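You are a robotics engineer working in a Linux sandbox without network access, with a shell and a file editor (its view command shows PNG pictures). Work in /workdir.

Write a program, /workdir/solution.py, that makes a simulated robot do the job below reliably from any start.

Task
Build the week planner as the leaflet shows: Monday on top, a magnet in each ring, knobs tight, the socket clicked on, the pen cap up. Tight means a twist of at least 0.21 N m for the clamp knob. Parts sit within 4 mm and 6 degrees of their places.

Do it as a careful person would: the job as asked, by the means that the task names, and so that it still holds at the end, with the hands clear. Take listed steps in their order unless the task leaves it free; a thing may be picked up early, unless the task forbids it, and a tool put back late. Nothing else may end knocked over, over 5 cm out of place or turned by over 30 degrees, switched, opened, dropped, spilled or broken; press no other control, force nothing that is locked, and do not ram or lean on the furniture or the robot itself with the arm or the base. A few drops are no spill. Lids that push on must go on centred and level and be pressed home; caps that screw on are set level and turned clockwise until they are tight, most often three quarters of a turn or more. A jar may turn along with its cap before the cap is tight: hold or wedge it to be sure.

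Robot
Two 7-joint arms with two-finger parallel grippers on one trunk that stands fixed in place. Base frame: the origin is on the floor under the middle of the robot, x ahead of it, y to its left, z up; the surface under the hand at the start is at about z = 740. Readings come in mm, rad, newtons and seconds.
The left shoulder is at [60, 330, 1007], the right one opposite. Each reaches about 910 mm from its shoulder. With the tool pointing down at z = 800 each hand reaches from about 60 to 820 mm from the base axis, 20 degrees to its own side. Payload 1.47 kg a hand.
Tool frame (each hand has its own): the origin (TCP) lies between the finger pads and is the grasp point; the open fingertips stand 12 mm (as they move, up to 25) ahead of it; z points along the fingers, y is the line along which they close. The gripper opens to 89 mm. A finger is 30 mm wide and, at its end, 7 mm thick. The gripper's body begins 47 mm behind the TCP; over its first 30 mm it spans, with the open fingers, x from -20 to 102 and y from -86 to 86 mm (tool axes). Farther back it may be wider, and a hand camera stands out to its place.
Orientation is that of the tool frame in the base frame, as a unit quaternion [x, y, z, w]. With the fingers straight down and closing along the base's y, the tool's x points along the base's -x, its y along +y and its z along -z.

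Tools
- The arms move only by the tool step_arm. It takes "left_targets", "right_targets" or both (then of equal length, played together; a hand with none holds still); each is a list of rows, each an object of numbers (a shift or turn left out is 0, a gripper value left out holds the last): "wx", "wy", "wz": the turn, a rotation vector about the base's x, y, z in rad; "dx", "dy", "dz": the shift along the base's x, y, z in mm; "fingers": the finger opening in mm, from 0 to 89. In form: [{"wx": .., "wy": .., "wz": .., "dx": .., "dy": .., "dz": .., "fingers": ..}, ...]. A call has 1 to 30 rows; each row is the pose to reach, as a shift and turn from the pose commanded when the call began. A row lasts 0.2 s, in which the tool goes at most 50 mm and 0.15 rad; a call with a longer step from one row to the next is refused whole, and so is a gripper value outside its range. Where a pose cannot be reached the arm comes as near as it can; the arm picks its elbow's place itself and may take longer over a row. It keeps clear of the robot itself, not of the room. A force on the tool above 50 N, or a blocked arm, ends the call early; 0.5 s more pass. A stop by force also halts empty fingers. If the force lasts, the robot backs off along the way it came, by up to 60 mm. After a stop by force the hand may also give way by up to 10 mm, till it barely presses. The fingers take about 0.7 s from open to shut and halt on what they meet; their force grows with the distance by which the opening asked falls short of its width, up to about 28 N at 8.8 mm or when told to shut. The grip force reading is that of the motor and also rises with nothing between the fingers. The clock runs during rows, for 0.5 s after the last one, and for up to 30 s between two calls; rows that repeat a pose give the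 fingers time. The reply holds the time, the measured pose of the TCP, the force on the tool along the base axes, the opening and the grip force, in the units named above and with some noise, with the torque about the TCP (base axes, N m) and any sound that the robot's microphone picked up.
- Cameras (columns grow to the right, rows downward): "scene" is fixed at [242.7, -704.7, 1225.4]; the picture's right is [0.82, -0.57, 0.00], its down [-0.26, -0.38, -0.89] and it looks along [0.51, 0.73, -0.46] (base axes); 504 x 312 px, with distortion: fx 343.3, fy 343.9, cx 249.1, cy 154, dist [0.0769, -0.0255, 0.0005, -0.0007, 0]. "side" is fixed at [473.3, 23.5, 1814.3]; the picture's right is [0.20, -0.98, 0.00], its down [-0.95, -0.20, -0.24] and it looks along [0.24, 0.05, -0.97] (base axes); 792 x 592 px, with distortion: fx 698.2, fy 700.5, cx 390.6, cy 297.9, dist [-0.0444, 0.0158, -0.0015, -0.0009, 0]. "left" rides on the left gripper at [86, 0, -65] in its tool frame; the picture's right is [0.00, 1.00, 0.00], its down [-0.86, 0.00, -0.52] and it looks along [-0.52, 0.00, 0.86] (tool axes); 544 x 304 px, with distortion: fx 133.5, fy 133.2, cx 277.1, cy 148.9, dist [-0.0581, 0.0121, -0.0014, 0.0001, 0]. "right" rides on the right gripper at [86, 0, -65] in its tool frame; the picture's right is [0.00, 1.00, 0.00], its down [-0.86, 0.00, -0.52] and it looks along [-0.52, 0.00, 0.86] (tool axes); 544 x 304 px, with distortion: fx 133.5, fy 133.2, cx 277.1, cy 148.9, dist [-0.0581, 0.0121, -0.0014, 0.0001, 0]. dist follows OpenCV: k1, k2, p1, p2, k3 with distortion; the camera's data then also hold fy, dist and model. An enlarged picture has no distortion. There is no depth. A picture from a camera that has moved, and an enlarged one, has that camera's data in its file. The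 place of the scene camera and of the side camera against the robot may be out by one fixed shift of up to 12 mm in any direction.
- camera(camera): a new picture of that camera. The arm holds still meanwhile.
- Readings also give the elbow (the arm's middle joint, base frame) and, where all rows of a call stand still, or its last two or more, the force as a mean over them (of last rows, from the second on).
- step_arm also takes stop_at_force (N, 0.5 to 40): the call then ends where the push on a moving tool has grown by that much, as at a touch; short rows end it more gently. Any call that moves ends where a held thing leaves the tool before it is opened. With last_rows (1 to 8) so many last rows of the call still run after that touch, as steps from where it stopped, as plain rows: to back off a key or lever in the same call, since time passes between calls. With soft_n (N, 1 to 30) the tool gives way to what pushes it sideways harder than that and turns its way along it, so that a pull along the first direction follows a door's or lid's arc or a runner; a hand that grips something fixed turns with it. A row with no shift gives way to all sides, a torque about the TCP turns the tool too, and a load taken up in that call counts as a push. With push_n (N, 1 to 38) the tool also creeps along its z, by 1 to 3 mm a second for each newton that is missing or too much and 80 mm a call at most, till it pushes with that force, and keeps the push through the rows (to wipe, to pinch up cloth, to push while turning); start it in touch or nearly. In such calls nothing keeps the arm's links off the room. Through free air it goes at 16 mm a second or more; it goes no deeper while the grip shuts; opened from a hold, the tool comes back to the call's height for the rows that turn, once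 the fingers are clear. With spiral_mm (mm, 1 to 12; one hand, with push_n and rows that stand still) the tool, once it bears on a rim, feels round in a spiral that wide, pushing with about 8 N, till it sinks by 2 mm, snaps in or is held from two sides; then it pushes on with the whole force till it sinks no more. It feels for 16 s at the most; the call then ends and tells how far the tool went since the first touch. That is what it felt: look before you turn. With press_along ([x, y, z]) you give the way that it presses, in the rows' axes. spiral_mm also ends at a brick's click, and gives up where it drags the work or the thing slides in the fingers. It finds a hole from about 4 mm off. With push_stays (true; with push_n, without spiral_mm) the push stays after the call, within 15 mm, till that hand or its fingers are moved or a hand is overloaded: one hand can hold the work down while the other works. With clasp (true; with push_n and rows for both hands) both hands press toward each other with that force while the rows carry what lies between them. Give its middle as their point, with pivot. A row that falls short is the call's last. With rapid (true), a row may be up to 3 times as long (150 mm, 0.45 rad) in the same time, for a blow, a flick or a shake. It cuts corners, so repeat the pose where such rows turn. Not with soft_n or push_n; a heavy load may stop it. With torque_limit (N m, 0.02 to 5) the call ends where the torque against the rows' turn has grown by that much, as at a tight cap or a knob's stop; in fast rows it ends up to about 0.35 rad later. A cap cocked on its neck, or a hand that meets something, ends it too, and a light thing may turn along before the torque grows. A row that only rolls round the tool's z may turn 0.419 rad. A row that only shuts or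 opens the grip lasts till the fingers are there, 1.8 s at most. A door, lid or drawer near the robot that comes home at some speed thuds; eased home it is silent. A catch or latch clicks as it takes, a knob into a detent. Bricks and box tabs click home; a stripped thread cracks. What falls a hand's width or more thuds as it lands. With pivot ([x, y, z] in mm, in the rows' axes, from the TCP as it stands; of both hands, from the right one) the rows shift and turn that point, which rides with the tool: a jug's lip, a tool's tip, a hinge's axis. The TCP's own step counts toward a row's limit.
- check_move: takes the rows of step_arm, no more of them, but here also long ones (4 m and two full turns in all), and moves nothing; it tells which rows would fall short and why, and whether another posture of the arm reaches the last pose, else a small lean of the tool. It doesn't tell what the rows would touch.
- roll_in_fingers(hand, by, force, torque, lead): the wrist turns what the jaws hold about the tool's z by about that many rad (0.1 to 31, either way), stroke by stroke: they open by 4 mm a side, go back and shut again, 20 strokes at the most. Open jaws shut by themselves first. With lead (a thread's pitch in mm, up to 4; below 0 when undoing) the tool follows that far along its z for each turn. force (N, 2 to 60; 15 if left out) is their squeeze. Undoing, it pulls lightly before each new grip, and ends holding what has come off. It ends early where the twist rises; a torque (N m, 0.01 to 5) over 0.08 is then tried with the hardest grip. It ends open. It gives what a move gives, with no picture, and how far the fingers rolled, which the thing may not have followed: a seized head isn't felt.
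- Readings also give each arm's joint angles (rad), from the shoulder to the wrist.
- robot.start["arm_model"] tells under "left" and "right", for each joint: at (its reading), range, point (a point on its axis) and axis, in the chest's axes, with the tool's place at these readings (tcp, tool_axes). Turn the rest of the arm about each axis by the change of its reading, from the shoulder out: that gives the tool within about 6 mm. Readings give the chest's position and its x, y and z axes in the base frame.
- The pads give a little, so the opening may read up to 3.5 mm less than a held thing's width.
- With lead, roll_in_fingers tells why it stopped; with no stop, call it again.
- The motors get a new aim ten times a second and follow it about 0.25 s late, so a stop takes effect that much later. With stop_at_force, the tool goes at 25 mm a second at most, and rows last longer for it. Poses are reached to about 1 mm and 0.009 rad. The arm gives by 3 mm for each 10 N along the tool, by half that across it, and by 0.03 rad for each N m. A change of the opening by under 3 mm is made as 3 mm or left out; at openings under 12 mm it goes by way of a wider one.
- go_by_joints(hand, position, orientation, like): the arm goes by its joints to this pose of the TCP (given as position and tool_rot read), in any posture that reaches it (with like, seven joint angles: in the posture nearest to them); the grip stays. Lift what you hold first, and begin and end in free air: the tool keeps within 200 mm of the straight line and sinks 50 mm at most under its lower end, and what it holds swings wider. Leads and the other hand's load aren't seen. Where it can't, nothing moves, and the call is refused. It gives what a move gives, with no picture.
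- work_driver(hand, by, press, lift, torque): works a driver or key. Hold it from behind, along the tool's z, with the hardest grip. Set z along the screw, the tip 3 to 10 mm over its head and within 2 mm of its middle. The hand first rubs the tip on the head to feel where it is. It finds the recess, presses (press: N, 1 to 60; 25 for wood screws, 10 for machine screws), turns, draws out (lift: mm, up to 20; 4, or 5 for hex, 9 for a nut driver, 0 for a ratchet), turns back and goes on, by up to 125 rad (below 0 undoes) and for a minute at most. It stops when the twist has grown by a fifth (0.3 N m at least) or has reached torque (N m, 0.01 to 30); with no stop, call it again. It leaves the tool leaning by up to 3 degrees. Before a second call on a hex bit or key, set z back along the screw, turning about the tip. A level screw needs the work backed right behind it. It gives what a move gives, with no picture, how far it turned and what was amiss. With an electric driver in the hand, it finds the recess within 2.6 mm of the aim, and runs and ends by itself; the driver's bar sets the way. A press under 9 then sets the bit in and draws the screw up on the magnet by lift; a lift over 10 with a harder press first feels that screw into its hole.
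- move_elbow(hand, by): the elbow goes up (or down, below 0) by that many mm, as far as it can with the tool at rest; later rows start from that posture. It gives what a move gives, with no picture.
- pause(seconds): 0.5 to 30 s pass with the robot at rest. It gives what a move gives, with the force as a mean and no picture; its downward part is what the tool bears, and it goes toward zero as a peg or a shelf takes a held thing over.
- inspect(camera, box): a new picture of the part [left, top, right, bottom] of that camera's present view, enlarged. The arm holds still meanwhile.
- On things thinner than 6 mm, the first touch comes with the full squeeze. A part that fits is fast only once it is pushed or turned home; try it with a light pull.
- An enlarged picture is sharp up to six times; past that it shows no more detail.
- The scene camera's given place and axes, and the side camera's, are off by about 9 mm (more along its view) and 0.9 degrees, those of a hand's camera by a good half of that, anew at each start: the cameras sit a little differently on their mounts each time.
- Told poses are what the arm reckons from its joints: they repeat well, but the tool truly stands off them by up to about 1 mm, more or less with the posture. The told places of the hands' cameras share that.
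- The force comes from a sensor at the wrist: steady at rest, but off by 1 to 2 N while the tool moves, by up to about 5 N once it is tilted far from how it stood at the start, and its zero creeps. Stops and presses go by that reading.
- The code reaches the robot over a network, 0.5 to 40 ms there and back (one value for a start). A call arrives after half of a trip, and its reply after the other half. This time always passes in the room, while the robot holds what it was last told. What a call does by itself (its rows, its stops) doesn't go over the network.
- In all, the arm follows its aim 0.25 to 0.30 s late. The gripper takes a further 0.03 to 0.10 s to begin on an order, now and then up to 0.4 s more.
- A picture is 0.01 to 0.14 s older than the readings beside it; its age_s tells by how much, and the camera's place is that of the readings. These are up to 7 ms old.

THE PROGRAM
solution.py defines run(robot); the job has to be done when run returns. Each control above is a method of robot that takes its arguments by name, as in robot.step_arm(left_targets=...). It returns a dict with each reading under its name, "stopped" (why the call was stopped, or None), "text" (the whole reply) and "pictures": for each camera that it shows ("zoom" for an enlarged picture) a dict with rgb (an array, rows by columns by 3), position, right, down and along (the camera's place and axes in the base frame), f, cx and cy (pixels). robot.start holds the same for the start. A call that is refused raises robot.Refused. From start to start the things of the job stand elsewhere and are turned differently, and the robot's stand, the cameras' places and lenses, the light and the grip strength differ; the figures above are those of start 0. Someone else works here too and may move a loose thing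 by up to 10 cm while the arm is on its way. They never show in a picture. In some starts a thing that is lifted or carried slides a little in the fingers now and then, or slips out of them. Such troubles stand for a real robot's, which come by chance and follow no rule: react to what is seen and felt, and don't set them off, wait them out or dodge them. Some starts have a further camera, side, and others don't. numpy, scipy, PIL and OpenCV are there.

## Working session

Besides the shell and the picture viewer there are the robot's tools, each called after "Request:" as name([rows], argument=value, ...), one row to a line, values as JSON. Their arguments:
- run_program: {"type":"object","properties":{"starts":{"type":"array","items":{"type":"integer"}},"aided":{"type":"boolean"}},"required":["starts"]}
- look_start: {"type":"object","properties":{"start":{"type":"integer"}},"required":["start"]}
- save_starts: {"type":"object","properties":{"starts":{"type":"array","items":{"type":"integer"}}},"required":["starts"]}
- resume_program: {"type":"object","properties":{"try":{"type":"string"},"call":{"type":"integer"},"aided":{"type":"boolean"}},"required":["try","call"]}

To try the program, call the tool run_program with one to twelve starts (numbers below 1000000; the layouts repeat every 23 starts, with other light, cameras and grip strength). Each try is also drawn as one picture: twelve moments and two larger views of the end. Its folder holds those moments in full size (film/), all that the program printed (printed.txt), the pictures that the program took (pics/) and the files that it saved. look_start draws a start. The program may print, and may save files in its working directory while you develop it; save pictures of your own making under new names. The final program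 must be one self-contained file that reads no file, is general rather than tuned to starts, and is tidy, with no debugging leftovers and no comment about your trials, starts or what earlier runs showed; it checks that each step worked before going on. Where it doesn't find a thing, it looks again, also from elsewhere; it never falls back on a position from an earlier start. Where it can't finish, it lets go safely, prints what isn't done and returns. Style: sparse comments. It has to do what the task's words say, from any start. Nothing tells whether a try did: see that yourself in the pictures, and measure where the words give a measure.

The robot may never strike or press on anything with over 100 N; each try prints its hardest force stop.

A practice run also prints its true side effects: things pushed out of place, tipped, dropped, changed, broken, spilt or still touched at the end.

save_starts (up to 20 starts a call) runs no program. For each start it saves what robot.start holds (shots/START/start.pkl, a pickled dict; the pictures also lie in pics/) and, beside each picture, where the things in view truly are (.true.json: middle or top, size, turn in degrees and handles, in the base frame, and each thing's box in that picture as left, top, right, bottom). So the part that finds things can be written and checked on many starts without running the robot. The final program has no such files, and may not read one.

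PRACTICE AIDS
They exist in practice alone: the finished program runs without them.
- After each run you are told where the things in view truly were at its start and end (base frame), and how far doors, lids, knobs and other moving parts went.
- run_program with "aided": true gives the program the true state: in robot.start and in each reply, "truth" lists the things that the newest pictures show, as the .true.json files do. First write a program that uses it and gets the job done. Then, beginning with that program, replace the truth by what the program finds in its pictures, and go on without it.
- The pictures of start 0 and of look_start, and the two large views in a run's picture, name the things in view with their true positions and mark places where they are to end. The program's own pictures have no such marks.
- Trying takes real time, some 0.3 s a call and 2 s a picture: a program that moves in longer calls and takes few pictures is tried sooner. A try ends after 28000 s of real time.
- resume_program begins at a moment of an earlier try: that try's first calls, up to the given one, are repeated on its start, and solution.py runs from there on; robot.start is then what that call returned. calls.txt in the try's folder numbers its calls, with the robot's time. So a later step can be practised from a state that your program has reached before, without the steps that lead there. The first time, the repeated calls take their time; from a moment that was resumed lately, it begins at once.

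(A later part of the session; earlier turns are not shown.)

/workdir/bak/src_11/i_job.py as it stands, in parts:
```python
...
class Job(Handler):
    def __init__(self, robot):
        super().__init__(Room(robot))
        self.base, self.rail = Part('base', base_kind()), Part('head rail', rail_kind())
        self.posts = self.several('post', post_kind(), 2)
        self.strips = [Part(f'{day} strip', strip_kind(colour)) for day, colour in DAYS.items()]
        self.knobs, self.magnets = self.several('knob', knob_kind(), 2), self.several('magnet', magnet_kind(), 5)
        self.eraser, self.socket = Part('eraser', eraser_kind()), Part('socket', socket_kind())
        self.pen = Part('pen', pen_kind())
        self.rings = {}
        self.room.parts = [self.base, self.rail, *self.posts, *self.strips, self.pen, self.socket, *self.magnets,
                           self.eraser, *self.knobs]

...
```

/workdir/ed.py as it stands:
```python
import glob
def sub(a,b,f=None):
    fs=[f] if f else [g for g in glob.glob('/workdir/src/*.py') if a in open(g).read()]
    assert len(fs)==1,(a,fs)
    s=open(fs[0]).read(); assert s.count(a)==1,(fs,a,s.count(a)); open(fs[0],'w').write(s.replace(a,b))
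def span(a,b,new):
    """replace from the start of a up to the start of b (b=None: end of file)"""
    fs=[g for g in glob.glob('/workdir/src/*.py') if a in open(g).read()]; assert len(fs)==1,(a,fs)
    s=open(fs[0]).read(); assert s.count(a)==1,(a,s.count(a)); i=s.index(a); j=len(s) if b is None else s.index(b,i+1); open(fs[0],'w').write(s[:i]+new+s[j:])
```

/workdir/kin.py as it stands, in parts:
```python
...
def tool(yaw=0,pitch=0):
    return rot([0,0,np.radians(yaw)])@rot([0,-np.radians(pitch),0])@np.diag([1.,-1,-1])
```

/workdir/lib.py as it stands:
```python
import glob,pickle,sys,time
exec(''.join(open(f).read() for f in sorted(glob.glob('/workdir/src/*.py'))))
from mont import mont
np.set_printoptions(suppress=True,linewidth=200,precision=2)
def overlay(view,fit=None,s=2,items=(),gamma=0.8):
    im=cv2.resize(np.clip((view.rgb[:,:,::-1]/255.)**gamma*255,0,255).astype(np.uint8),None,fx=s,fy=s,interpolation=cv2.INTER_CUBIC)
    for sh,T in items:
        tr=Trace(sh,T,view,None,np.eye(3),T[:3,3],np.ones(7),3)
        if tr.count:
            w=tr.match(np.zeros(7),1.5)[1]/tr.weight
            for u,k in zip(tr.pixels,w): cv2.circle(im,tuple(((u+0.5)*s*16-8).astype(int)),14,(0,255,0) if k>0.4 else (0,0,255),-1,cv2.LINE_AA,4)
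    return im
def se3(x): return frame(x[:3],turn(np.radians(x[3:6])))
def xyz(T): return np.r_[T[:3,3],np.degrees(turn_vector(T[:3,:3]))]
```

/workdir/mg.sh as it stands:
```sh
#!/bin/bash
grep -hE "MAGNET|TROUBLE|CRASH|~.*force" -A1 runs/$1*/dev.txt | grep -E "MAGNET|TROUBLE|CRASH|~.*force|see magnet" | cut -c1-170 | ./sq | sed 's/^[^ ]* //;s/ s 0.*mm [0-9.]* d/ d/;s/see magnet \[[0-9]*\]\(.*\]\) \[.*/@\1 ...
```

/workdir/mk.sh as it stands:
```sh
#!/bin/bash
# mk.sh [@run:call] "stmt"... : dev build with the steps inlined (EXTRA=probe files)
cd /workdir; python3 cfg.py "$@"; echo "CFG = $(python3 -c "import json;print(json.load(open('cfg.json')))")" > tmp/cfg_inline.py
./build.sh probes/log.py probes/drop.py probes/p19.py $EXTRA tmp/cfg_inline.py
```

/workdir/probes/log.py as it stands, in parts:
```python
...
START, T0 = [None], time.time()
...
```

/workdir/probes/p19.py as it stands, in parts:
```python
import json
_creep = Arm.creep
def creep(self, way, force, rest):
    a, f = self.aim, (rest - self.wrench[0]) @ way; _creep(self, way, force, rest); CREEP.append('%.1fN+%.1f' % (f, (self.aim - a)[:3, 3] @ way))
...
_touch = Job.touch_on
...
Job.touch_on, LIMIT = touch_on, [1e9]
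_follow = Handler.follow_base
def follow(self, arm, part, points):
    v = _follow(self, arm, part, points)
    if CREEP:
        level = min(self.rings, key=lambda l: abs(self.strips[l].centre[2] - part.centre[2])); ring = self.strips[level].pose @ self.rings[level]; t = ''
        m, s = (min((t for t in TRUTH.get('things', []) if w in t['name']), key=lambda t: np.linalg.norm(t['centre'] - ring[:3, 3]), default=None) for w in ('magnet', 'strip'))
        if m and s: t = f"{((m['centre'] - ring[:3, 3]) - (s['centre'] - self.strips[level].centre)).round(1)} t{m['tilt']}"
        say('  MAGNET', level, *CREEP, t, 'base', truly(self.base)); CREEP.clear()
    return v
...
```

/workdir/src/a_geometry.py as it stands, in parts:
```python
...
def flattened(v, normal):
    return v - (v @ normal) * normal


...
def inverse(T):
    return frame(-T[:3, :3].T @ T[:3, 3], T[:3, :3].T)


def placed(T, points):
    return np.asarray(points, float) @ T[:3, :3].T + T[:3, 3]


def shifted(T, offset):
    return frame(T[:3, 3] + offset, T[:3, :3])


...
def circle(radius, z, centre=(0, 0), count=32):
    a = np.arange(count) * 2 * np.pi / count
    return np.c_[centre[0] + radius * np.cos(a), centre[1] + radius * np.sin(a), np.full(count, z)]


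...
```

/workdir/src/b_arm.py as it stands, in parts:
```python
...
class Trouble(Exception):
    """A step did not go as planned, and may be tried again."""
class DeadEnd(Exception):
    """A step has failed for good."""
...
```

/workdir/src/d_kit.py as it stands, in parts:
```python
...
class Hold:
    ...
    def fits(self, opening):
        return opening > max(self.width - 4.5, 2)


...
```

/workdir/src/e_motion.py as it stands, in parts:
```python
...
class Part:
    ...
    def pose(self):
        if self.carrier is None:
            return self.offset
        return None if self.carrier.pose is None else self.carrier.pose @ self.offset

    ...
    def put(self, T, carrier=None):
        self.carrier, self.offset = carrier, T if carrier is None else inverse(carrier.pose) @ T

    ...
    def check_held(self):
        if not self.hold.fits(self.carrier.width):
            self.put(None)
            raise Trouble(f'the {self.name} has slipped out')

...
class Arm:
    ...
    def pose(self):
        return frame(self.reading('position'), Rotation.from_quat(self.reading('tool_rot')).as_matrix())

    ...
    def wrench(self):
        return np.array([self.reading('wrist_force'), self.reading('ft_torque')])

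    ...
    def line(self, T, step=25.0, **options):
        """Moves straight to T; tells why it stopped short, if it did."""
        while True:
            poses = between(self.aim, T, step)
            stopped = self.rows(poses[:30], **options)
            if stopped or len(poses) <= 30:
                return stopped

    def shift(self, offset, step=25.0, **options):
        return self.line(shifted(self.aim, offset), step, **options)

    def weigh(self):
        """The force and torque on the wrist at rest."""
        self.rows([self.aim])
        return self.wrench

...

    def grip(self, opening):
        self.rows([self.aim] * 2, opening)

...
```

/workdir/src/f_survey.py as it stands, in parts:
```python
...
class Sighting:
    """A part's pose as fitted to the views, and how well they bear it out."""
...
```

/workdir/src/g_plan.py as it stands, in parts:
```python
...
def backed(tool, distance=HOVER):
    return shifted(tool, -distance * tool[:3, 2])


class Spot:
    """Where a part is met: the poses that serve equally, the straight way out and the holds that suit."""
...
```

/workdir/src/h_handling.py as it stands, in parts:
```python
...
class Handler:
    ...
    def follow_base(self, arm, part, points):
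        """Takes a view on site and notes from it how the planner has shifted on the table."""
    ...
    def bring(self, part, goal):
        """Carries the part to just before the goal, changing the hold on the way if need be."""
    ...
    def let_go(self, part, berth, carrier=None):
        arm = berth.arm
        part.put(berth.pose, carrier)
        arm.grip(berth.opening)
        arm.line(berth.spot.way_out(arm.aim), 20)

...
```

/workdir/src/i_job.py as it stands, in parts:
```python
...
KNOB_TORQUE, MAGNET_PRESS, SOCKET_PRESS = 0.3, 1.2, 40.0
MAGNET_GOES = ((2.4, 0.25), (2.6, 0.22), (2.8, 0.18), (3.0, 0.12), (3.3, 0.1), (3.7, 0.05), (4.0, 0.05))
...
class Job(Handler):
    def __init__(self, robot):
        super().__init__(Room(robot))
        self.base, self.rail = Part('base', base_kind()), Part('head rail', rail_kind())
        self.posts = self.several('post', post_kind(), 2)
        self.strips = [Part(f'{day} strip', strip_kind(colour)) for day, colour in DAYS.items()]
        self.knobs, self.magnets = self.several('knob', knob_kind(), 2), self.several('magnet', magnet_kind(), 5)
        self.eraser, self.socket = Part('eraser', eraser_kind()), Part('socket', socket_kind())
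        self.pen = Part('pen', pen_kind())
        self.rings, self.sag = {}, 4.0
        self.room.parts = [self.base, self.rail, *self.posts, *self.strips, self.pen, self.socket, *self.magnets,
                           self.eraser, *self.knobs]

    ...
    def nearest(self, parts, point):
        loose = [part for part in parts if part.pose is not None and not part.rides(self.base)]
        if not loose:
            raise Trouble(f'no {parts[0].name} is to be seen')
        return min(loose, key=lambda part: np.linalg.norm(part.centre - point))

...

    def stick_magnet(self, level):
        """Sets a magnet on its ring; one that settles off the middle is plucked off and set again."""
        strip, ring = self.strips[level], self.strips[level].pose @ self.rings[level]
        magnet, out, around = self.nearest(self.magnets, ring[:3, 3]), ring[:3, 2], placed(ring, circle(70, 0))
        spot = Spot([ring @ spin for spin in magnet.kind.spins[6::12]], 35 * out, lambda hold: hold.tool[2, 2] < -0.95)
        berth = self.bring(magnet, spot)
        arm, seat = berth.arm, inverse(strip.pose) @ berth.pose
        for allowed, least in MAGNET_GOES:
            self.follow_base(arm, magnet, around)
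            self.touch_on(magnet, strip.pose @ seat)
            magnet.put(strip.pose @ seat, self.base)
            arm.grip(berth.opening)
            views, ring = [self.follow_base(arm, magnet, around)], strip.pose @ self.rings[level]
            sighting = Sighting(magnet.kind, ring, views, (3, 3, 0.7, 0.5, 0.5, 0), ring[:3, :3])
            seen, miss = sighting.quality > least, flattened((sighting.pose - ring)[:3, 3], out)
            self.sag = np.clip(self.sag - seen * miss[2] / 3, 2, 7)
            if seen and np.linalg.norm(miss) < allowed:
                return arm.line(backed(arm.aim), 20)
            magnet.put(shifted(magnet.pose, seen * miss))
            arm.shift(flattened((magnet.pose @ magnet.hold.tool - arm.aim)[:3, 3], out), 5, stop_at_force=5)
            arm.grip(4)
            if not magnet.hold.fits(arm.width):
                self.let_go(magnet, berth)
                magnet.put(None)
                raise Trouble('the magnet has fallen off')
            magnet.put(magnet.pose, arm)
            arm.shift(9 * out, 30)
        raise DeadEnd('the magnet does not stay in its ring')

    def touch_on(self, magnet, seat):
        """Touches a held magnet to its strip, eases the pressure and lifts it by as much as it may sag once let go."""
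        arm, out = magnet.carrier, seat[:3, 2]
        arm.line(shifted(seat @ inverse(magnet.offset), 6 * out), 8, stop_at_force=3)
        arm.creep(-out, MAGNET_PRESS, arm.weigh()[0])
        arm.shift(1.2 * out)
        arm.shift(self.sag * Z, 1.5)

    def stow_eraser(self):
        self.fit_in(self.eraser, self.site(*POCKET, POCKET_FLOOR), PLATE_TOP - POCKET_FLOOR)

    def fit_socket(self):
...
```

```bash
cd /workdir && cat src/g_plan.py; ls runs | tail -32 | tr '\n' ' '; df -h /workdir | tail -1
```

```text
# ---------------------------------------------------------------- planning how to hold things

HOVER = 60.0


def backed(tool, distance=HOVER):
    return shifted(tool, -distance * tool[:3, 2])


class Spot:
    """Where a part is met: the poses that serve equally, the straight way out and the holds that suit."""

    def __init__(self, poses, lift=45 * Z, suits=lambda hold: True, loose=False):
        self.poses, self.lift, self.suits, self.loose, self.known = poses, lift, suits, loose, {}

    def way_out(self, tool):
        """Where the empty hand goes: back along its fingers, or up out of a deep seat."""
        return shifted(tool, self.lift) if np.linalg.norm(self.lift) > 62 and tool[2, 2] < -0.8 else backed(tool)


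class Berth:
    """One arm's way to take or leave a part at a spot with one hold."""

    def __init__(self, arm, hold, spot, pose, grasp, opening, postures, costs):
        self.arm, self.hold, self.spot, self.pose, self.grasp, self.opening = arm, hold, spot, pose, grasp, opening
        self.postures, self.costs, self.cost = postures, costs, costs.min() + hold.cost / 2


class Leg:
    """A carry by one arm from one berth to another."""

    def __init__(self, take, leave):
        costs = (take.costs[:, None] + leave.costs + 1.5 * effort(take.postures[:, None], leave.postures)
                 + 0.5 * effort(take.postures, take.arm.joints)[:, None])
        twist = gap(take.pose @ take.grasp, leave.pose @ leave.grasp)[1]
        self.take, self.leave, self.cost = take, leave, costs.min() + take.hold.cost + twist / 200
        self.like = take.postures[costs.min(1).argmin()]


def total_cost(legs):
    return sum(leg.cost for leg in legs)


class Planner:
    """Finds holds, and stops on the way, with which a part gets from where it is to where it belongs."""

    def __init__(self, room, part, ignore=()):
        self.room, self.part = room, part
        self.holds = sorted(part.kind.holds, key=lambda hold: hold.cost)
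        skip = [other for other in room.parts if other is part or other.rides(part) or other in ignore]
        self.obstacles = Boxes.join([*room.fixtures.values(), room.boxes(skip)])

    def opening(self, hold, tool, spot):
        """The widest opening with which the hand comes and goes untouched, and the room that it has."""
        shut = gripper_boxes(hold.width)
        if any(shut.at(shifted(tool, spot.lift * s)).clearance(self.obstacles, 5) < 1 for s in (0, 0.3, 0.6, 1)):
            return None, 0
        for spare in (20, 13, 8):
            opening = min(hold.width + spare, 89)
            hand = gripper_boxes(opening)
            way = (spot.way_out(tool) - tool)[:3, 3]
            room = min(hand.at(shifted(tool, s * way)).clearance(self.obstacles, 9) for s in (0, 0.2, 0.5, 1))
            if room > 1 + spare / 8:
                return opening, min(room, spare / 2)
        return None, 0

    def berth(self, arm, hold, spot):
        """The cheapest way for this arm to meet the part at the spot with this hold, if there is any."""
        if (arm, hold) not in spot.known:
            grasps = [hold.tool, *hold.leans * spot.loose] if spot.suits(hold) else []
            found = (self.berth_with(arm, hold, spot, grasp) for grasp in grasps)
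            spot.known[arm, hold] = next(filter(None, found), None)
        return spot.known[arm, hold]

    def berth_with(self, arm, hold, spot, grasp):
        tools = [pose @ grasp for pose in spot.poses]
        stretch = np.array([np.linalg.norm(backed(tool, 247)[:3, 3] - arm.chain.points[1]) for tool in tools])
        found, tried = [], 0
        for i in np.argsort(np.abs(stretch - 470)):
            tool = tools[i]
            if stretch[i] > 715 or tool[2, 2] > 0.3 or len(found) > 2 or tried > 5:
                continue
            opening, room = self.opening(hold, tool, spot)
            if opening is not None:
                tried += 1
                postures, costs = arm.postures([tool, shifted(tool, spot.lift), spot.way_out(tool)], self.obstacles, 10)
                if len(costs):
                    costs += 2 / (room + 1) + (grasp is not hold.tool)
                    found.append(Berth(arm, hold, spot, spot.poses[i], grasp, opening, postures, costs))
        return min(found, key=lambda berth: berth.cost, default=None)

    def berths(self, spot, limit=30):
        """For each arm, the berths at the spot with the best holds."""
        return [berth for arm in self.room.arms
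                for berth in itertools.islice(filter(None, (self.berth(arm, h, spot) for h in self.holds)), limit)]

    def direct(self, start, end, choices=None, enough=8):
        """The cheapest single carry from start to end, as a list of one leg or none."""
        found = []
        first, second = (start, end) if len(start.poses) < len(end.poses) else (end, start)
        for hold, arm in choices or itertools.product(self.holds, self.room.arms):
            if len(found) >= enough and hold.cost > found[-1].take.hold.cost + 0.01 or len(found) >= 3 * enough:
                break
            if end.suits(hold) and self.berth(arm, hold, first) and self.berth(arm, hold, second):
                found.append(Leg(self.berth(arm, hold, start), self.berth(arm, hold, end)))
        return sorted(found, key=lambda leg: leg.cost)[:1]

    def relay(self, start, stops, end):
        """Two carries, with a new hold taken at one of the stops."""
        choices = [[(b.hold, b.arm) for b in sorted(self.berths(spot), key=lambda b: b.hold.cost)] for spot in (start, end)]
        found = []
        for stop in stops if all(choices) else ():
            legs = self.direct(start, stop, choices[0], 3)
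            legs += self.direct(stop, end, choices[1], 3) if legs else []
            found += [legs] * (len(legs) == 2)
            if len(found) >= 4:
                break
        return min(found, key=total_cost, default=[])

    def handover(self, start, end):
        """Two carries, with the part passed from hand to hand."""
        pairs = [(a, b) for a in self.berths(start) for b in self.berths(end) if a.arm is not b.arm]
        found = []
        for a, b in sorted(pairs, key=lambda pair: pair[0].cost + pair[1].cost):
            tools = [a.hold.tool, b.hold.tool]
            hands = [Boxes.join(gripper_boxes(c.hold.width + 20).at(backed(c.hold.tool, s)) for s in (0, HOVER)) for c in (a, b)]
            span = backed(tools[0], 200)[:3, 3] - backed(tools[1], 200)[:3, 3]
            if np.linalg.norm(span) < 220 or hands[0].clearance(hands[1]) < 16:
                continue
            middle = (tools[0][:3, 3] + tools[1][:3, 3]) / 2
            for ahead, at in (((0.5, 0, -1), (590, 0, TABLE + 170)), ((1, 0, -0.5), (590, 0, TABLE + 200)),
                              ((0.5, 0, -1), (520, 0, TABLE + 290)), ((1, 0, -0.5), (580, 0, TABLE + 340))):
                R = Rotation.align_vectors([a.arm.side * Y, unit(np.array(ahead, float))],
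                                           [unit(span), tools[0][:3, 2] + tools[1][:3, 2]])[0].as_matrix()
                spot = Spot([frame(at - R @ middle, R)], 0 * Z)
                if self.part.shape.boxes.at(spot.poses[0]).clearance(self.obstacles) > 25:
                    give, take = self.berth(a.arm, a.hold, spot), self.berth(b.arm, b.hold, spot)
                    if give and take:
                        found.append([Leg(a, give), Leg(take, b)])
                        break
            if len(found) >= 6:
                break
        return min(found, key=total_cost, default=[])
034_start3 035_start12 036_start12 037_start12 038_start12 039_start12 041_start3 041_start8 042_start0 042_start7 043_start3 043_start5 044_start0 044_start7 045_start7 046_start1 046_start10 046_start13 046_start20 047_start7 048_start7 049_start7 050_start7 051_start7 052_start7 053_start7 054_start7 055_start7 056_start7 057_start7 058_start7 059_start7 /dev/vda        252G  4.2G   77G   6% /
```

```bash
cd /workdir && cp -r src bak/src_12 && python3 - <<'E'
from ed import *
span("    def stick_magnet(self, level):","    def stow_eraser(self):",'''    def stick_magnet(self, level):
        """Sets a magnet on its ring; one that settles off the middle is plucked off and set again."""
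        strip, ring = self.strips[level], self.strips[level].pose @ self.rings[level]
        magnet, out, around = self.nearest(self.magnets, ring[:3, 3]), ring[:3, 2], placed(ring, circle(70, 0))
        spot = Spot([ring @ spin for spin in magnet.kind.spins[6::12]], 35 * out, lambda hold: hold.tool[2, 2] < -0.95)
        berth = self.bring(magnet, spot)
        arm, seat = berth.arm, inverse(strip.pose) @ berth.pose
        for allowed, least in MAGNET_GOES:
            for tries_left in reversed(range(10)):
                self.follow_base(arm, magnet, around)
                clings = self.touch_on(magnet, strip.pose @ seat)
                if clings or not tries_left:
                    break
                arm.shift(9 * out, 30)
            magnet.put(strip.pose @ seat, self.base)
            arm.grip(berth.opening)
            views, ring = [self.follow_base(arm, magnet, around)], strip.pose @ self.rings[level]
            sighting = Sighting(magnet.kind, ring, views, (3, 3, 0.7, 0.5, 0.5, 0), ring[:3, :3])
            seen, miss = sighting.quality > least, flattened((sighting.pose - ring)[:3, 3], out)
            magnet.put(shifted(magnet.pose, (ring - magnet.pose)[:3, 3] + seen * miss), self.base)
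            if seen and np.linalg.norm(miss) < allowed:
                return arm.line(backed(arm.aim), 20)
            seat = inverse(strip.pose) @ shifted(strip.pose @ seat, -0.6 * np.clip(miss, -3, 3) * (seen and clings))
            self.pluck(magnet, berth)
        raise DeadEnd('the magnet does not stay in its ring')

    @staticmethod
    def touch_on(magnet, seat):
        """Takes a held magnet to its strip on a rising line; tells whether it clings, so that the strip hangs on it."""
        magnet.check_held()
        arm, out, seated = magnet.carrier, seat[:3, 2], seat @ inverse(magnet.offset)
        arm.line(shifted(seated, 7 * out - 1.8 * Z), 8, stop_at_force=3)
        rest = arm.weigh()[0]
        for distance in np.arange(5.5, -6, -0.8):
            arm.line(shifted(seated, distance * out + np.clip(1.2 - 0.6 * distance, -1.8, 2.5) * Z))
            force = arm.wrench[0] - rest
            if force @ out > MAGNET_PRESS or force[2] < -0.5:
                break
        arm.shift(0.6 * Z + 0.8 * out * (force @ out > 0.5))
        force = arm.wrench[0] - rest
        if force[2] < -0.4 - max(force @ out, 0):
            return True
        arm.shift(-0.8 * out)
        return False

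    def pluck(self, magnet, berth):
        """Takes hold of a magnet on the planner again and jerks it off."""
        arm, out = berth.arm, magnet.pose[:3, 2]
        arm.shift(flattened((magnet.pose @ magnet.hold.tool - arm.aim)[:3, 3], out), 5, stop_at_force=5)
        arm.grip(4)
        if not magnet.hold.fits(arm.width):
            self.let_go(magnet, berth)
            magnet.put(None)
            raise Trouble('the magnet has fallen off')
        magnet.put(magnet.pose, arm)
        arm.shift(9 * out, 30)

''')
sub("        self.rings, self.sag = {}, 4.0\n","        self.rings = {}\n")
span("    def creep(self, way, force, rest):","    def grip(self, opening):","")
E
grep -n "creep" src/*.py; sed -i '31d' dry_hooks.py; python3 - <<'E'
s=open('/workdir/probes/p19.py').read()
i=s.index("_creep = Arm.creep"); j=s.index("_follow = Handler")
s=s[:i]+'''CREEP, _touch = [], Job.touch_on
def touch_on(magnet, seat):
    arm = magnet.carrier; f = arm.wrench[0]; out = seat[:3, 2]; r = _touch(magnet, seat); d = (magnet.pose - seat)[:3, 3]; f = arm.wrench[0] - f
    CREEP.append('%s g%.1f h%.1f F%.1f,%.1f' % ('ON' if r else '--', d @ out, d[2], f @ out, f[2]))
    if time.time() - T0 > LIMIT[0]: raise RuntimeError('time')
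    return r
Job.touch_on, LIMIT = staticmethod(touch_on), [1e9]
'''+s[j:]
s=s.replace("    if CREEP:\n","    if CREEP and part.carrier is not arm:\n")
open('/workdir/probes/p19.py','w').write(s)
E
sed -n 1,60p dry_hooks.py | cut -c1-220; ./mk.sh @044_start7:798 "fussy(2,1700)" "once(16,17,13,15,14)"
```

```text
def find_rings(self):
    arm, faces = self.room.left, [placed(strip.pose, strip.kind.inner[:20]) for strip in self.strips]
    self.make_way(arm.other, self.base.centre)
    self.watch(arm, np.vstack(faces), self.base.pose[:3, 1], self.strips)
    for l,(s,x) in enumerate(zip(self.strips,(34,-36,70,0,34))): self.rings[l]=frame((x,-3,15),about(X,90))
Job.find_rings=find_rings
class Sighting0:
    def __init__(s, kind, pose, *a, **k): s.pose, s.quality = pose, 1
import lib; lib.Sighting=Sighting0
def live(job, v):
    if isinstance(v, tuple) and len(v) == 2 and isinstance(v[0], str) and v[0][0] == '@':
        return job.room.parts[v[1]] if v[0] == '@part' else getattr(job.room, v[1]) if v[0] == '@arm' else Hold(**v[1]) if v[0] == '@hold' else Boxes(**v[1])
    if isinstance(v, dict): return {k: live(job, x) for k, x in v.items()}
    if isinstance(v, list): return [live(job, x) for x in v]
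    return v
def load(run, call):
    _, st, readings, states = pickle.load(open(glob.glob(f'/workdir/runs/{run}*/ck_{call}.pkl')[0], 'rb'))
    robot = Dry(0); robot.start = st; job = Job(robot); robot.room = job.room; robot.notes = []; robot.takes = 0; robot.step = ''
    job.room.readings.update(readings)
    for o, d in zip([job, job.room, *job.room.arms, *job.room.parts], states): vars(o).update(live(job, d))
    return job
def fixt(job):
    for k in ('rack', 'leaflet'):
        b = job.room.fixtures[k]; print(k, b.centres[0].round(), b.halves[0].round(), round(heading(b.axes[0][:, 0])))

_drag=Handler.drag
def drag(s,part):
    a=part.centre; t=time.time(); r=_drag(s,part); print('  drag',r,a.round(),part.centre.round(),'%.1fs'%(time.time()-t)); return r
Handler.drag=drag

Handler.view_of=lambda s,arm,*a: V0(arm)

_glide=Arm.glide; GL=[]
def glide(s,path,T):
    c=s.room.robot.calls; at=s.chain.forward(np.vstack([joint_line(a,b) for a,b in zip(path,path[1:])]))[0][:,:3,3]; L=np.r_[0,np.cumsum(np.linalg.norm(np.diff(at,axis=0),axis=1))]
    hops=[]; h=s.hop
    def hop(q,T): hops.append(round(gap(s.pose,T)[0])); return h(q,T)
    s.hop=hop
    try: r=_glide(s,path,T)
    finally: del s.hop
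    say('  glide',s.load[0].name,'RRT' if isinstance(path,list) else '%.1fs'%LT.pop(),'len %.0f/%.0f'%(L[-1],np.linalg.norm(at[0]-at[-1])),'z',np.interp(np.linspace(0,L[-1],6),L,at[:,2]-TABLE).round().astype(int),'minx %
Arm.glide=glide

_low=Arm.low_route; LT=[]
def low(s,g):
    t=time.time(); r=_low(s,g); LT.append(time.time()-t)
    if r is None: say('    no low route'); s.room.robot.notes.append('nolow:'+s.room.robot.step)
    return r
Arm.low_route=low
2450 solution.py
```

Request:
resume_program(try="044_start7", call=798, aided=true)

```text
start 7: the program ran to its end; ended at 2081 s after 941 calls; force stops 0; side effects: none; picture: runs/060_start7/film.png
truly, at the start (base frame, mm): planner base middle [699.0, 53.0, 760.0], turned -115.0 degrees; grooved post middle [714.0, -154.0, 751.0], turned -82.0 degrees; grooved post middle [696.0, -228.0, 751.0], turned -89.0 degrees; head rail middle [666.0, -284.0, 750.0], turned 4.0 degrees; day strip middle [729.0, 360.0, 759.0], turned -90.0 degrees; pin magnet middle [559.0, 146.0, 751.0], turned -70.0 degrees; day strip middle [553.0, 373.0, 755.0], turned -90.0 degrees; pin magnet middle [531.0, 94.0, 751.0], turned -107.0 degrees; day strip middle [787.0, 340.0, 743.0], turned -91.0 degrees; pin magnet middle [531.0, 46.0, 751.0], turned -88.0 degrees; day strip middle [573.0, 353.0, 743.0], turned -90.0 degrees; pin magnet middle [555.0, -9.0, 751.0], turned -87.0 degrees; day strip middle [671.0, 333.0, 759.0], turned -105.0 degrees; pin magnet middle [535.0, -97.0, 751.0], turned -76.0 degrees; planner pen middle [825.0, 320.0, 751.0], turned -180.0 degrees; mini eraser middle [879.0, -278.0, 753.0], turned -8.0 degrees
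truly, at the end (base frame, mm): planner base middle [606.0, 23.0, 760.0], turned -87.0 degrees; grooved post middle [619.0, 139.0, 857.0], turned -87.0 degrees; grooved post middle [632.0, -91.0, 857.0], turned 93.0 degrees; head rail middle [624.0, 24.0, 944.0], turned 93.0 degrees; day strip middle [626.0, 23.0, 795.0], turned -87.0 degrees; pin magnet middle [611.0, 23.0, 886.0], turned -87.0 degrees; day strip middle [626.0, 25.0, 825.0], turned -87.0 degrees; pin magnet middle [574.0, -72.0, 766.0], turned 116.0 degrees; day strip middle [626.0, 23.0, 855.0], turned -87.0 degrees; pin magnet middle [609.0, 60.0, 826.0], turned -87.0 degrees; day strip middle [625.0, 24.0, 885.0], turned -87.0 degrees; pin magnet middle [616.0, -49.0, 855.0], turned 93.0 degrees; day strip middle [625.0, 24.0, 915.0], turned -87.0 degrees; pin magnet middle [578.0, -10.0, 766.0], turned 91.0 degrees; planner pen middle [825.0, 320.0, 751.0], turned -180.0 degrees; mini eraser middle [879.0, -278.0, 753.0], turned -8.0 degrees
```

```bash
cd /workdir; sed -i 's/cut -c1-170/cut -c1-330/' mg.sh; ./mg.sh 060
```

```text
 1 -- g-0.1 h2.1 F1.9,0.1 ON g0.8 h1.1 F0.2,-2.3 [-11.8 0.5 2] t90 b[0.4 -0.6 0] y-90 | q 0.52 d [-0.26 0.12 1.63]
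 1 -- g0.7 h2.6 F0.4,0.0 -- g-0.8 h3.6 F2.4,-0.2 -- g0.6 h2.4 F2.5,-0.1 -- g-0.1 h2.8 F1.8,0.1 -- g0.6 h2.8 F0.5,0.0 -- g-0.0 h3.8 F2.2,0.0 -- g0.4 h3.3 F2.3,0.3 -- g-0.1 h3.7 F2.3,-0.2 -- g0.3 h4.2 F0.3,0.1 -- g0.1 h3.5 F2.5,-0.9 [-10.9 -3.3 2] t90 b[-0.2 -0.2 0] y-87 | q 0.55 d [0.03 -2.35 1.98]
 1 -- g1.5 h3.4 F0.9,0.4 ON g-0.1 h4.4 F-0.0,-3.0 [-11.5 -5.2 2] t90 b[-0.5 0.2 0] y-86 | q 0.55 d [-0.12 -4.9 1.44]
 1 -- g-0.3 h4.4 F2.3,-0.2 ON g0.8 h2.8 F0.6,-2.9 [-12.2 -2.2 1] t90 b[0.1 -0.2 0] y-85 | q 0.55 d [-0.3 -1.78 0.66]
 0 -- g0.3 h1.3 F0.5,0.2 -- g-0.7 h3.3 F2.3,0.1 -- g-0.5 h3.4 F0.2,0.0 -- g-1.1 h4.0 F1.3,0.0 -- g-0.5 h3.8 F0.2,-0.1 -- g-0.6 h3.7 F2.4,-0.6 -- g-0.7 h4.1 F2.3,0.0 -- g-0.8 h4.7 F2.6,0.2 -- g-0.7 h4.8 F2.2,-0.1 -- g-0.1 h4.6 F3.0,0.5 [-47.5 0.6 -29.1] t100 b[1.1 -0.2 0] y-86 | q 0.02 d [0.31 -2.14 3.79]
TROUBLE the magnet has fallen off
 4 ON g0.8 h1.2 F-0.4,-1.0 [-11.8 -1.4 -0.1] t91 b[3.4 0.5 0] y-86 | q 0.11 d [0.49 -0.47 1.19]
 4 ON g-0.2 h1.4 F-0.1,-1.1 [-11.8 -1.4 -0.1] t91 b[2.3 0.5 0] y-86 | q 0.13 d [0.27 -0.07 1.25]
 4 ON g-0.3 h2.6 F0.2,-1.3 [-11.7 -0.4 1.9] t90 b[1.9 0.7 0] y-86 | q 0.13 d [0.22 0.65 2.5]
 4 -- g-2.6 h3.6 F0.5,-0.2 -- g-1.2 h3.7 F0.4,-0.1 -- g-0.6 h3.3 F2.1,0.0 -- g-1.0 h3.5 F0.3,0.2 -- g-1.9 h4.1 F0.4,0.1 -- g-1.4 h4.8 F0.3,-0.2 -- g-1.1 h4.3 F2.0,0.2 -- g-1.4 h4.9 F0.7,0.1 -- g0.1 h3.4 F0.6,0.2 -- g-1.8 h5.3 F0.7,-0.1 [-14.7 3.6 -37.1] t104 b[-0.8 1 0] y-86 | q 0.02 d [0.26 -0.24 -4.19]
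TROUBLE the magnet has fallen off
 2 ON g2.1 h-0.0 F-0.3,-1.8 [-11.4 -2.5 -2.2] t91 b[1.7 1.2 0] y-86 | q 0.29 d [0.19 -0.75 -1.42]
 2 -- g1.2 h-0.1 F-0.2,0.2 ON g1.6 h0.3 F-0.1,-2.0 [-11.7 -0.5 0.8] t91 b[1.9 0.3 0] y-86 | q 0.31 d [0.03 1.46 0.85]
 2 -- g-0.3 h2.2 F0.5,-0.4 -- g0.2 h2.7 F0.7,0.2 -- g1.2 h1.9 F1.8,0.4 -- g1.3 h1.7 F0.4,0.1 -- g0.4 h2.3 F2.4,0.3 -- g0.9 h1.6 F1.5,-0.2 -- g1.2 h2.2 F1.6,-0.1 ON g3.0 h0.8 F-0.2,-1.9 [-12 -1.4 -0.2] t91 b[1.5 0.8 0] y-87 | q 0.32 d [0.12 -0.58 0.73]
 3 -- g-1.8 h3.4 F0.4,-0.4 ON g1.1 h0.8 F-0.2,-0.7 [-10.9 -2.3 0] t90 b[1.2 0 0] y-87 | q 0.36 d [0.14 -1.51 0.23]
 3 ON g0.0 h1.6 F0.1,-1.4 [-11.9 -1.3 1] t90 b[0.6 0.3 0] y-87 | q 0.39 d [0.06 -0.91 1.09]
 3 -- g-1.4 h3.2 F0.7,0.1 -- g-0.2 h3.5 F0.6,0.2 ON g0.6 h1.7 F0.2,-1.5 [-10.9 -2.3 1] t89 b[1.2 -0.2 0] y-87 | q 0.37 d [-0.01 -1.85 0.76]
```

```bash
cd /workdir; for r in 047 048 049 050 051 052 053 054 055 056 058; do echo $r $(grep -c TRIAL runs/$r*/dev.txt) $(grep -c MAGNET runs/$r*/dev.txt) $(ls runs/$r*/ | grep -E "\.py$"); done
```

```text
047 23 0 solution.py
048 15 0 solution.py
049 27 5 solution.py
050 26 0 solution.py
051 15 0 solution.py
052 96 0 solution.py
053 15 0 solution.py
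054 21 0 solution.py
055 25 0 solution.py
056 36 0 solution.py
058 0 10 solution.py
```

```bash
cd /workdir && ./mg.sh 058 | cut -c1-150; for r in 039 041 042 043 044 045 046; do grep -hE "MAGNET" runs/$r*/dev.txt | ./sq | cut -c1-130 | sed "s/^[^ ]* */$r /" | head -12; done; sed -n '/^def trials/,/put_away/p' runs/050*/solution.py | tail -16 | cut -c1-220; grep -h TRIAL runs/050*/dev.txt | cut -c1-150 | grep -i slide | head -8
```

```text
 1 0.0N+7.2 sag 4.0 F[-0.2 0.3 -3.4] at[-0.1 0.2 2.3] [-11.9 0.5 2] t90 b[-0.2 -0.5 0] y-90 | q 0.52 d [-0.41 -0.15 1.33]
 1 0.0N+7.2 sag 3.5 F[0.2 0.1 -2.4] at[0.2 -0.1 2.9] [-11.8 -0.5 2] t90 b[0.4 -0.3 0] y-90 | q 0.55 d [-0.2 0.61 1.33]
 1 0.0N+5.6 sag 3.1 F[-0.1 0.1 -0.2] at[-1.5 -0.5 3.6] [-12 -1.4 0] t90 b[0.6 0.3 0] y-88 | q 0.54 d [-0.3 -0.15 -0.8]
 1 0.0N+6.4 sag 3.4 F[0 0 0.1] at[-0.9 -0.4 3.6] [-49.9 -5.4 -67] t100 b[0.3 -0.1 0] y-88 | q 0.02 d [0.14 -0.4 3.66]
TROUBLE the magnet has fallen off
 0 0.0N+6.4 sag 3.4 F[-0.4 0.2 -0.1] at[-0.6 0.1 3.5] [-44 0.6 -29.1] t100 b[-0.1 0 0] y-88 | q 0.01 d [0.11 0.6 3.96]
TROUBLE the magnet has fallen off
 4 0.0N+8.0 sag 3.4 F[-0.1 0 -0.8] at[0.7 -0.1 3.4] [-12.1 0.6 0.9] t90 b[-0.4 -0.1 0] y-88 | q 0.44 d [0.12 -0.22 -0.45]
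 4 0.0N+9.6 sag 3.5 F[-0.1 -0.2 -0.2] at[2.3 -0.8 3.1] [-14.3 -1.4 -36.1] t101 b[-0.5 0.4 0] y-88 | q 0.01 d [-0.01 -1.65 1.67]
TROUBLE the magnet has fallen off
TROUBLE the magnet has slipped out
 3 0.0N+7.2 sag 3.5 F[0.1 0 -0.1] at[0 0.2 3.6] [-12 0.6 -3] t89 b[-0.7 -0.4 0] y-88 | q 0.37 d [0.06 -0.12 -2.97]
 3 0.0N+9.6 sag 4.5 F[-0.1 0.3 -0.3] at[2.7 -0.5 4.7] [-11 0.6 2] t89 b[-0.9 -0.2 0] y-88 | q 0.37 d [-0.2 -0.18 2.25]
 3 0.0N+8.0 sag 3.8 F[-0.2 -0.2 -0.1] at[1.7 -0.3 3.9] [-53 1.6 -118] t180 b[-1 -0.5 0] y-88 | q 0.01 d [0 -1.86 -3.2]
TROUBLE the magnet has fallen off
042 MAGNET [-11.9 -1 3] tilt 90 yaw 90
042 MAGNET [-11 -0.5 -0.1] tilt 90 yaw 90
042 MAGNET [-10.7 -1 2] tilt 90 yaw 90
042 MAGNET [-12.1 -1.5 -0.1] tilt 90 yaw 90
043 MAGNET [-12 -1 -1] tilt 90 yaw 90
044 MAGNET [-11 0 0] tilt 90 yaw 90
044 MAGNET [-11 0 1] tilt 90 yaw 90
044 MAGNET [-12 1 1] tilt 90 yaw 91
044 MAGNET [-12 1.5 2.9] tilt 90 yaw 90
044 MAGNET [-12.1 -1.5 1.9] tilt 90 yaw 90
044 MAGNET [-12 -1.5 1] tilt 89 yaw 90
044 MAGNET [-11.1 -1.5 1.8] tilt 90 yaw 91
044 MAGNET [-10.9 -1.5 3] tilt 90 yaw 90
046 MAGNET [-11.9 1 -0.1] tilt 90 yaw 90
046 MAGNET [-11 0 -1] tilt 90 yaw 90
046 MAGNET [-11.8 1 0.9] tilt 90 yaw 90
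046 MAGNET [-12.1 1.5 1] tilt 90 yaw 90
046 MAGNET [-12 -0.5 0] tilt 90 yaw 90
046 MAGNET [-12 1 -4] tilt 90 yaw 90
046 MAGNET [-11.9 -1 -0.9] tilt 90 yaw 27
046 MAGNET [-12 -1 0.9] tilt 90 yaw 90
046 MAGNET [-12 0.5 2] tilt 90 yaw 89
    arm.line(shifted(seated, 7 * out), 8, stop_at_force=3)
    rec = touch(); r = pull(); say('TRIAL', level, 'first', *rec, *r); sign = -np.sign(job.rings[level][0, 3] + 0.1)
    for how in plan:
        o = off() if r[0] == 'CLING' else ()
        if how == 'A':
            arm.line(shifted(seated, 45 * out), 10); arm.line(shifted(seated, 7 * out), 10)
            rec = touch()[-7:]
        else:
            rec = touch()[-1:] + [lat()]; arm.shift(0.5 * out)
            s = arm.shift(sign * 38 * along, 1.3, stop_at_force=3); sign = -sign
            rec += [bool(s), lat(), st()]
        r = pull(); say('TRIAL', level, how, *o, '|', *rec, *r)
        if arm.width < 10: say('TRIAL lost'); break
    arm.creep(-out, 1.5, 14); magnet.put(berth.pose, job.base); arm.grip(36); arm.line(backed(arm.aim), 20)
    arm.picture(); say('TRIAL base', truly(job.base), truly(magnet))
CFG = {'resume': ['044_start7', 798], 'steps': ["trials(job,4,'AAAAAABBBB')", "trials(job,0,'AAAAAAAABBBB')"]}
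```

```bash
cd /workdir && sed -n '/^def trials/,$p' runs/049*/solution.py | cut -c1-240; grep -h TRIAL runs/049*/dev.txt | ./sq | sed 's/^[^ ]* TRIAL//' | cut -c1-170; grep -h "TRIAL . B" runs/050*/dev.txt | ./sq | sed 's/^[^ ]* TRIAL//'| cut -c1-130
```

```text
def trials(job, level, plan):
    job.attempt(job.stick_magnet, level)
    ring = job.strips[level].pose @ job.rings[level]; out = ring[:3, 2]
    magnet = min(job.magnets, key=lambda m: np.linalg.norm(m.centre - ring[:3, 3]))
    arm = min(job.room.arms, key=lambda a: np.linalg.norm(a.pose[:3, 3] - ring[:3, 3]))
    home = backed(arm.aim, -HOVER); rest = arm.weigh()
    def st(): return '%.1f:%.1f' % ((arm.pose - home)[:3, 3] @ out, (arm.wrench - rest)[0] @ out)
    def tr(): arm.picture(placed(ring, circle(30, 0))); return truly(magnet)
    for how, force, opening in plan:
        arm.line(shifted(home, 1.5 * out), 10); arm.grip(19.5); arm.creep(-out, 1.2, 8); arm.grip(4)
        if arm.width < 10: say('TRIAL lost'); break
        a, rec = arm.aim, []
        if how == 'pull':
            for _ in range(10):
                arm.shift(1.0 * out); f = (arm.wrench - rest)[0] @ out; rec.append(f)
                if min(rec) < -1.5 and f > -0.7: break
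            rec = ['%.1f' % min(rec), len(rec)]
        else:
            for k in range(1, 7):
                if how == 'twist': arm.line(turned(a, about(out, 2.0 * k), ring[:3, 3]))
                if how == 'peel': arm.line(turned(a, about(Z, 2.0 * k), ring[:3, 3] + 11 * Y))
                if how == 'down': arm.line(shifted(a, -1.2 * k * Z))
                f, t = arm.wrench - rest; rec.append('%.1f/%.2f' % (np.linalg.norm(f), np.linalg.norm(t)))
                if np.linalg.norm(t) > 0.6 or np.linalg.norm(f) > 20: break
            arm.line(a, 2); rec.append('CLINGS' if arm.creep(out, 1.5, 8) else 'free')
        arm.line(shifted(home, 4 * out), 2)
        arm.creep(-out, force, 19); p = st(); t0 = tr()
        arm.grip(opening); w, q = arm.width, st(); arm.grip(36)
        say('TRIAL', level, how, *rec, '|', force, opening, '|', p, t0, 'w%.1f' % w, q, tr())
        arm.line(shifted(arm.aim, 2 * out))
    arm.grip(36); arm.line(backed(home), 20); say('TRIAL base', tr(), truly(job.base))
CFG = {'resume': ['044_start7', 798], 'steps': ["trials(job,1,[('pull',3,18.5),('pull',3,17),('pull',1.5,18.5),('pull',3,36)]*4)", "trials(job,0,[('pull',3,18.5)]*8)", "trials(job,2,[('down',3,18.5),('twist',3,18.5),('peel',3,18.5)])", 'tri
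 1 pull -5.0 8 | 3 18.5 | 1.5:5.1 true[0.3 0.3 -0.9] y-90 t90 w18.9 1.5:0.3 true[-0.7 0.3 -2.9] y-89 t90
 1 pull -6.9 10 | 3 17 | 2.5:3.3 true[-0.7 -0.7 -1.9] y-90 t90 w14.7 2.3:3.1 true[-0.7 -0.7 -1.9] y-90 t90
 1 pull -4.7 8 | 1.5 18.5 | 2.9:2.1 true[-0.7 -0.7 -1.9] y-91 t89 w20.4 1.2:-0.3 true[-1.7 0.3 -2.9] y-89 t90
 1 pull -4.0 7 | 3 36 | 2.8:3.5 true[-0.7 -0.7 -3.9] y-90 t89 w35.7 1.6:0.4 true[-0.7 0.3 -6.9] y-89 t90
 1 pull -0.3 10 | 3 18.5 | 2.7:4.2 true[-0.7 0.3 -6.9] y-90 t89 w18.9 2.0:0.5 true[-0.7 -0.7 -6.9] y-90 t90
 1 pull 0.4 10 | 3 17 | 2.0:4.8 true[0.3 -0.7 -7.9] y-91 t88 w16.8 2.0:0.5 true[-0.7 -0.7 -9.9] y-91 t89
 1 pull -6.8 10 | 1.5 18.5 | 3.3:3.1 true[-0.7 0.3 -9.9] y-90 t89 w18.9 2.4:0.8 true[-1.7 0.3 -12.9] y-90 t90
 1 pull -4.2 8 | 3 36 | 3.0:5.9 true[-0.7 -0.7 -11.9] y-90 t89 w36.0 3.1:0.6 true[-1.7 0.3 -13.9] y-90 t90
 1 pull -0.8 10 | 3 18.5 | 3.1:4.3 true[-0.7 -0.7 -13.9] y-89 t91 w18.9 1.6:0.5 true[-0.7 -0.7 -15.9] y-90 t90
 lost
 base true[-0.7 -0.7 -24.9] y-90 t90 true[-1 5 0] y-90 t0
 0 pull -0.9 10 | 3 18.5 | -0.0:4.7 true[-1.8 -0.6 -5.1] y86 t95 w18.9 0.1:0.1 true[-2.8 -0.6 -6.1] y75 t104
 0 pull -0.6 10 | 3 18.5 | -0.5:4.4 true[-1.8 -0.6 -5.1] y85 t95 w18.9 -0.5:-0.0 true[-2.8 0.4 -6.1] y76 t102
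 0 pull -0.7 10 | 3 18.5 | -0.2:3.8 true[-1.8 -0.6 -4.1] y88 t92 w18.9 -1.4:-0.0 true[-1.8 -0.6 -4.1] y89 t92
 0 pull -0.3 10 | 3 18.5 | -3.6:3.0 true[1.2 0.4 -2.1] y88 t92 w18.9 -4.9:-0.0 true[1.2 0.4 -4.1] y91 t89
 0 pull -7.4 7 | 3 18.5 | -1.9:3.6 true[-0.8 -0.6 -4.1] y91 t89 w21.6 -4.3:0.8 true[-16.8 5.4 -28.1] y49 t180
 lost
 base true[-16.8 5.4 -28.1] y49 t180 true[-1 6 0] y-90 t0
 2 down 6.7/0.04 7.2/0.07 6.7/0.10 8.4/0.10 10.1/0.15 11.8/0.17 CLINGS | 3 18.5 | 1.2:3.3 true[1.1 0.2 -2.2] y-90 t89 w18.0 0.2:2.4 true[0.1 0.2 -5.2] y-90 t90
 2 twist 6.1/0.18 6.9/0.16 7.6/0.19 5.7/0.16 5.7/0.12 5.6/0.15 CLINGS | 3 18.5 | 1.0:2.3 true[1.1 0.2 -4.2] y-90 t89 w18.0 0.3:0.1 true[1.1 0.2 -4.2] y-90 t89
 2 peel 3.8/0.35 5.6/0.08 5.9/0.09 7.6/0.09 6.4/0.08 6.1/0.11 CLINGS | 3 18.5 | 0.7:3.5 true[1.1 0.2 -4.2] y-90 t89 w18.9 -0.5:0.4 true[0.1 0.2 -7.2] y-90 t90
 base true[0.1 0.2 -7.2] y-90 t90 true[-1 6 0] y-90 t0
 base true[-3.8 -0.8 -13] y-81 t126 true[-1 6 0] y-90 t0
 4 down 5.5/0.03 5.9/0.04 6.4/0.08 6.6/0.13 6.1/0.19 6.8/0.14 CLINGS | 3 18.5 | 0.5:4.1 true[3.2 0.1 -1.1] y-90 t89 w20.7 -0.9:0.7 true[0.2 0.1 -4.1] y-89 t91
 4 down 6.4/0.10 7.1/0.09 9.3/0.14 9.9/0.17 11.2/0.20 12.5/0.24 CLINGS | 3 18.5 | 0.6:4.2 true[3.2 0.1 -4.1] y-90 t89 w16.5 0.5:3.5 true[-0.8 0.1 -4.1] y-89 t91
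 4 down 4.9/0.07 5.8/0.08 7.6/0.08 9.5/0.13 10.9/0.18 11.9/0.24 CLINGS | 3 18.5 | 0.3:4.2 true[3.2 0.1 -4.1] y-90 t89 w21.6 -0.6:0.4 true[-0.8 0.1 -4.1] y-89 t90
 base true[-0.8 0.1 -4.1] y-89 t90 true[0 6 0] y-89 t0
 4 B | -0.5:1.5 -0.0 False -38.1 -0.1:0.9 no 7.0:0.2
 4 B | -0.7:1.5 -38.5 False -0.9 -0.6:0.4 no 5.9:0.2
 4 B | -0.0:1.2 -0.5 False -38.1 0.2:0.4 no 7.6:0.2
 4 B | -1.4:1.7 -38.2 False -0.6 -1.3:1.0 no 5.6:0.2
 0 B | 6.5:1.8 -0.1 False -38.4 5.8:0.2 no 13.2:-0.5
 0 B | 5.5:1.9 -38.4 False -0.6 6.4:3.0 no 12.3:-0.5
 0 B | 6.0:2.3 0.1 False -38.9 5.1:-0.2 no 12.3:-0.6
 0 B | 5.7:2.0 -38.1 True -12.8 6.2:0.9 no 11.5:-0.5
```

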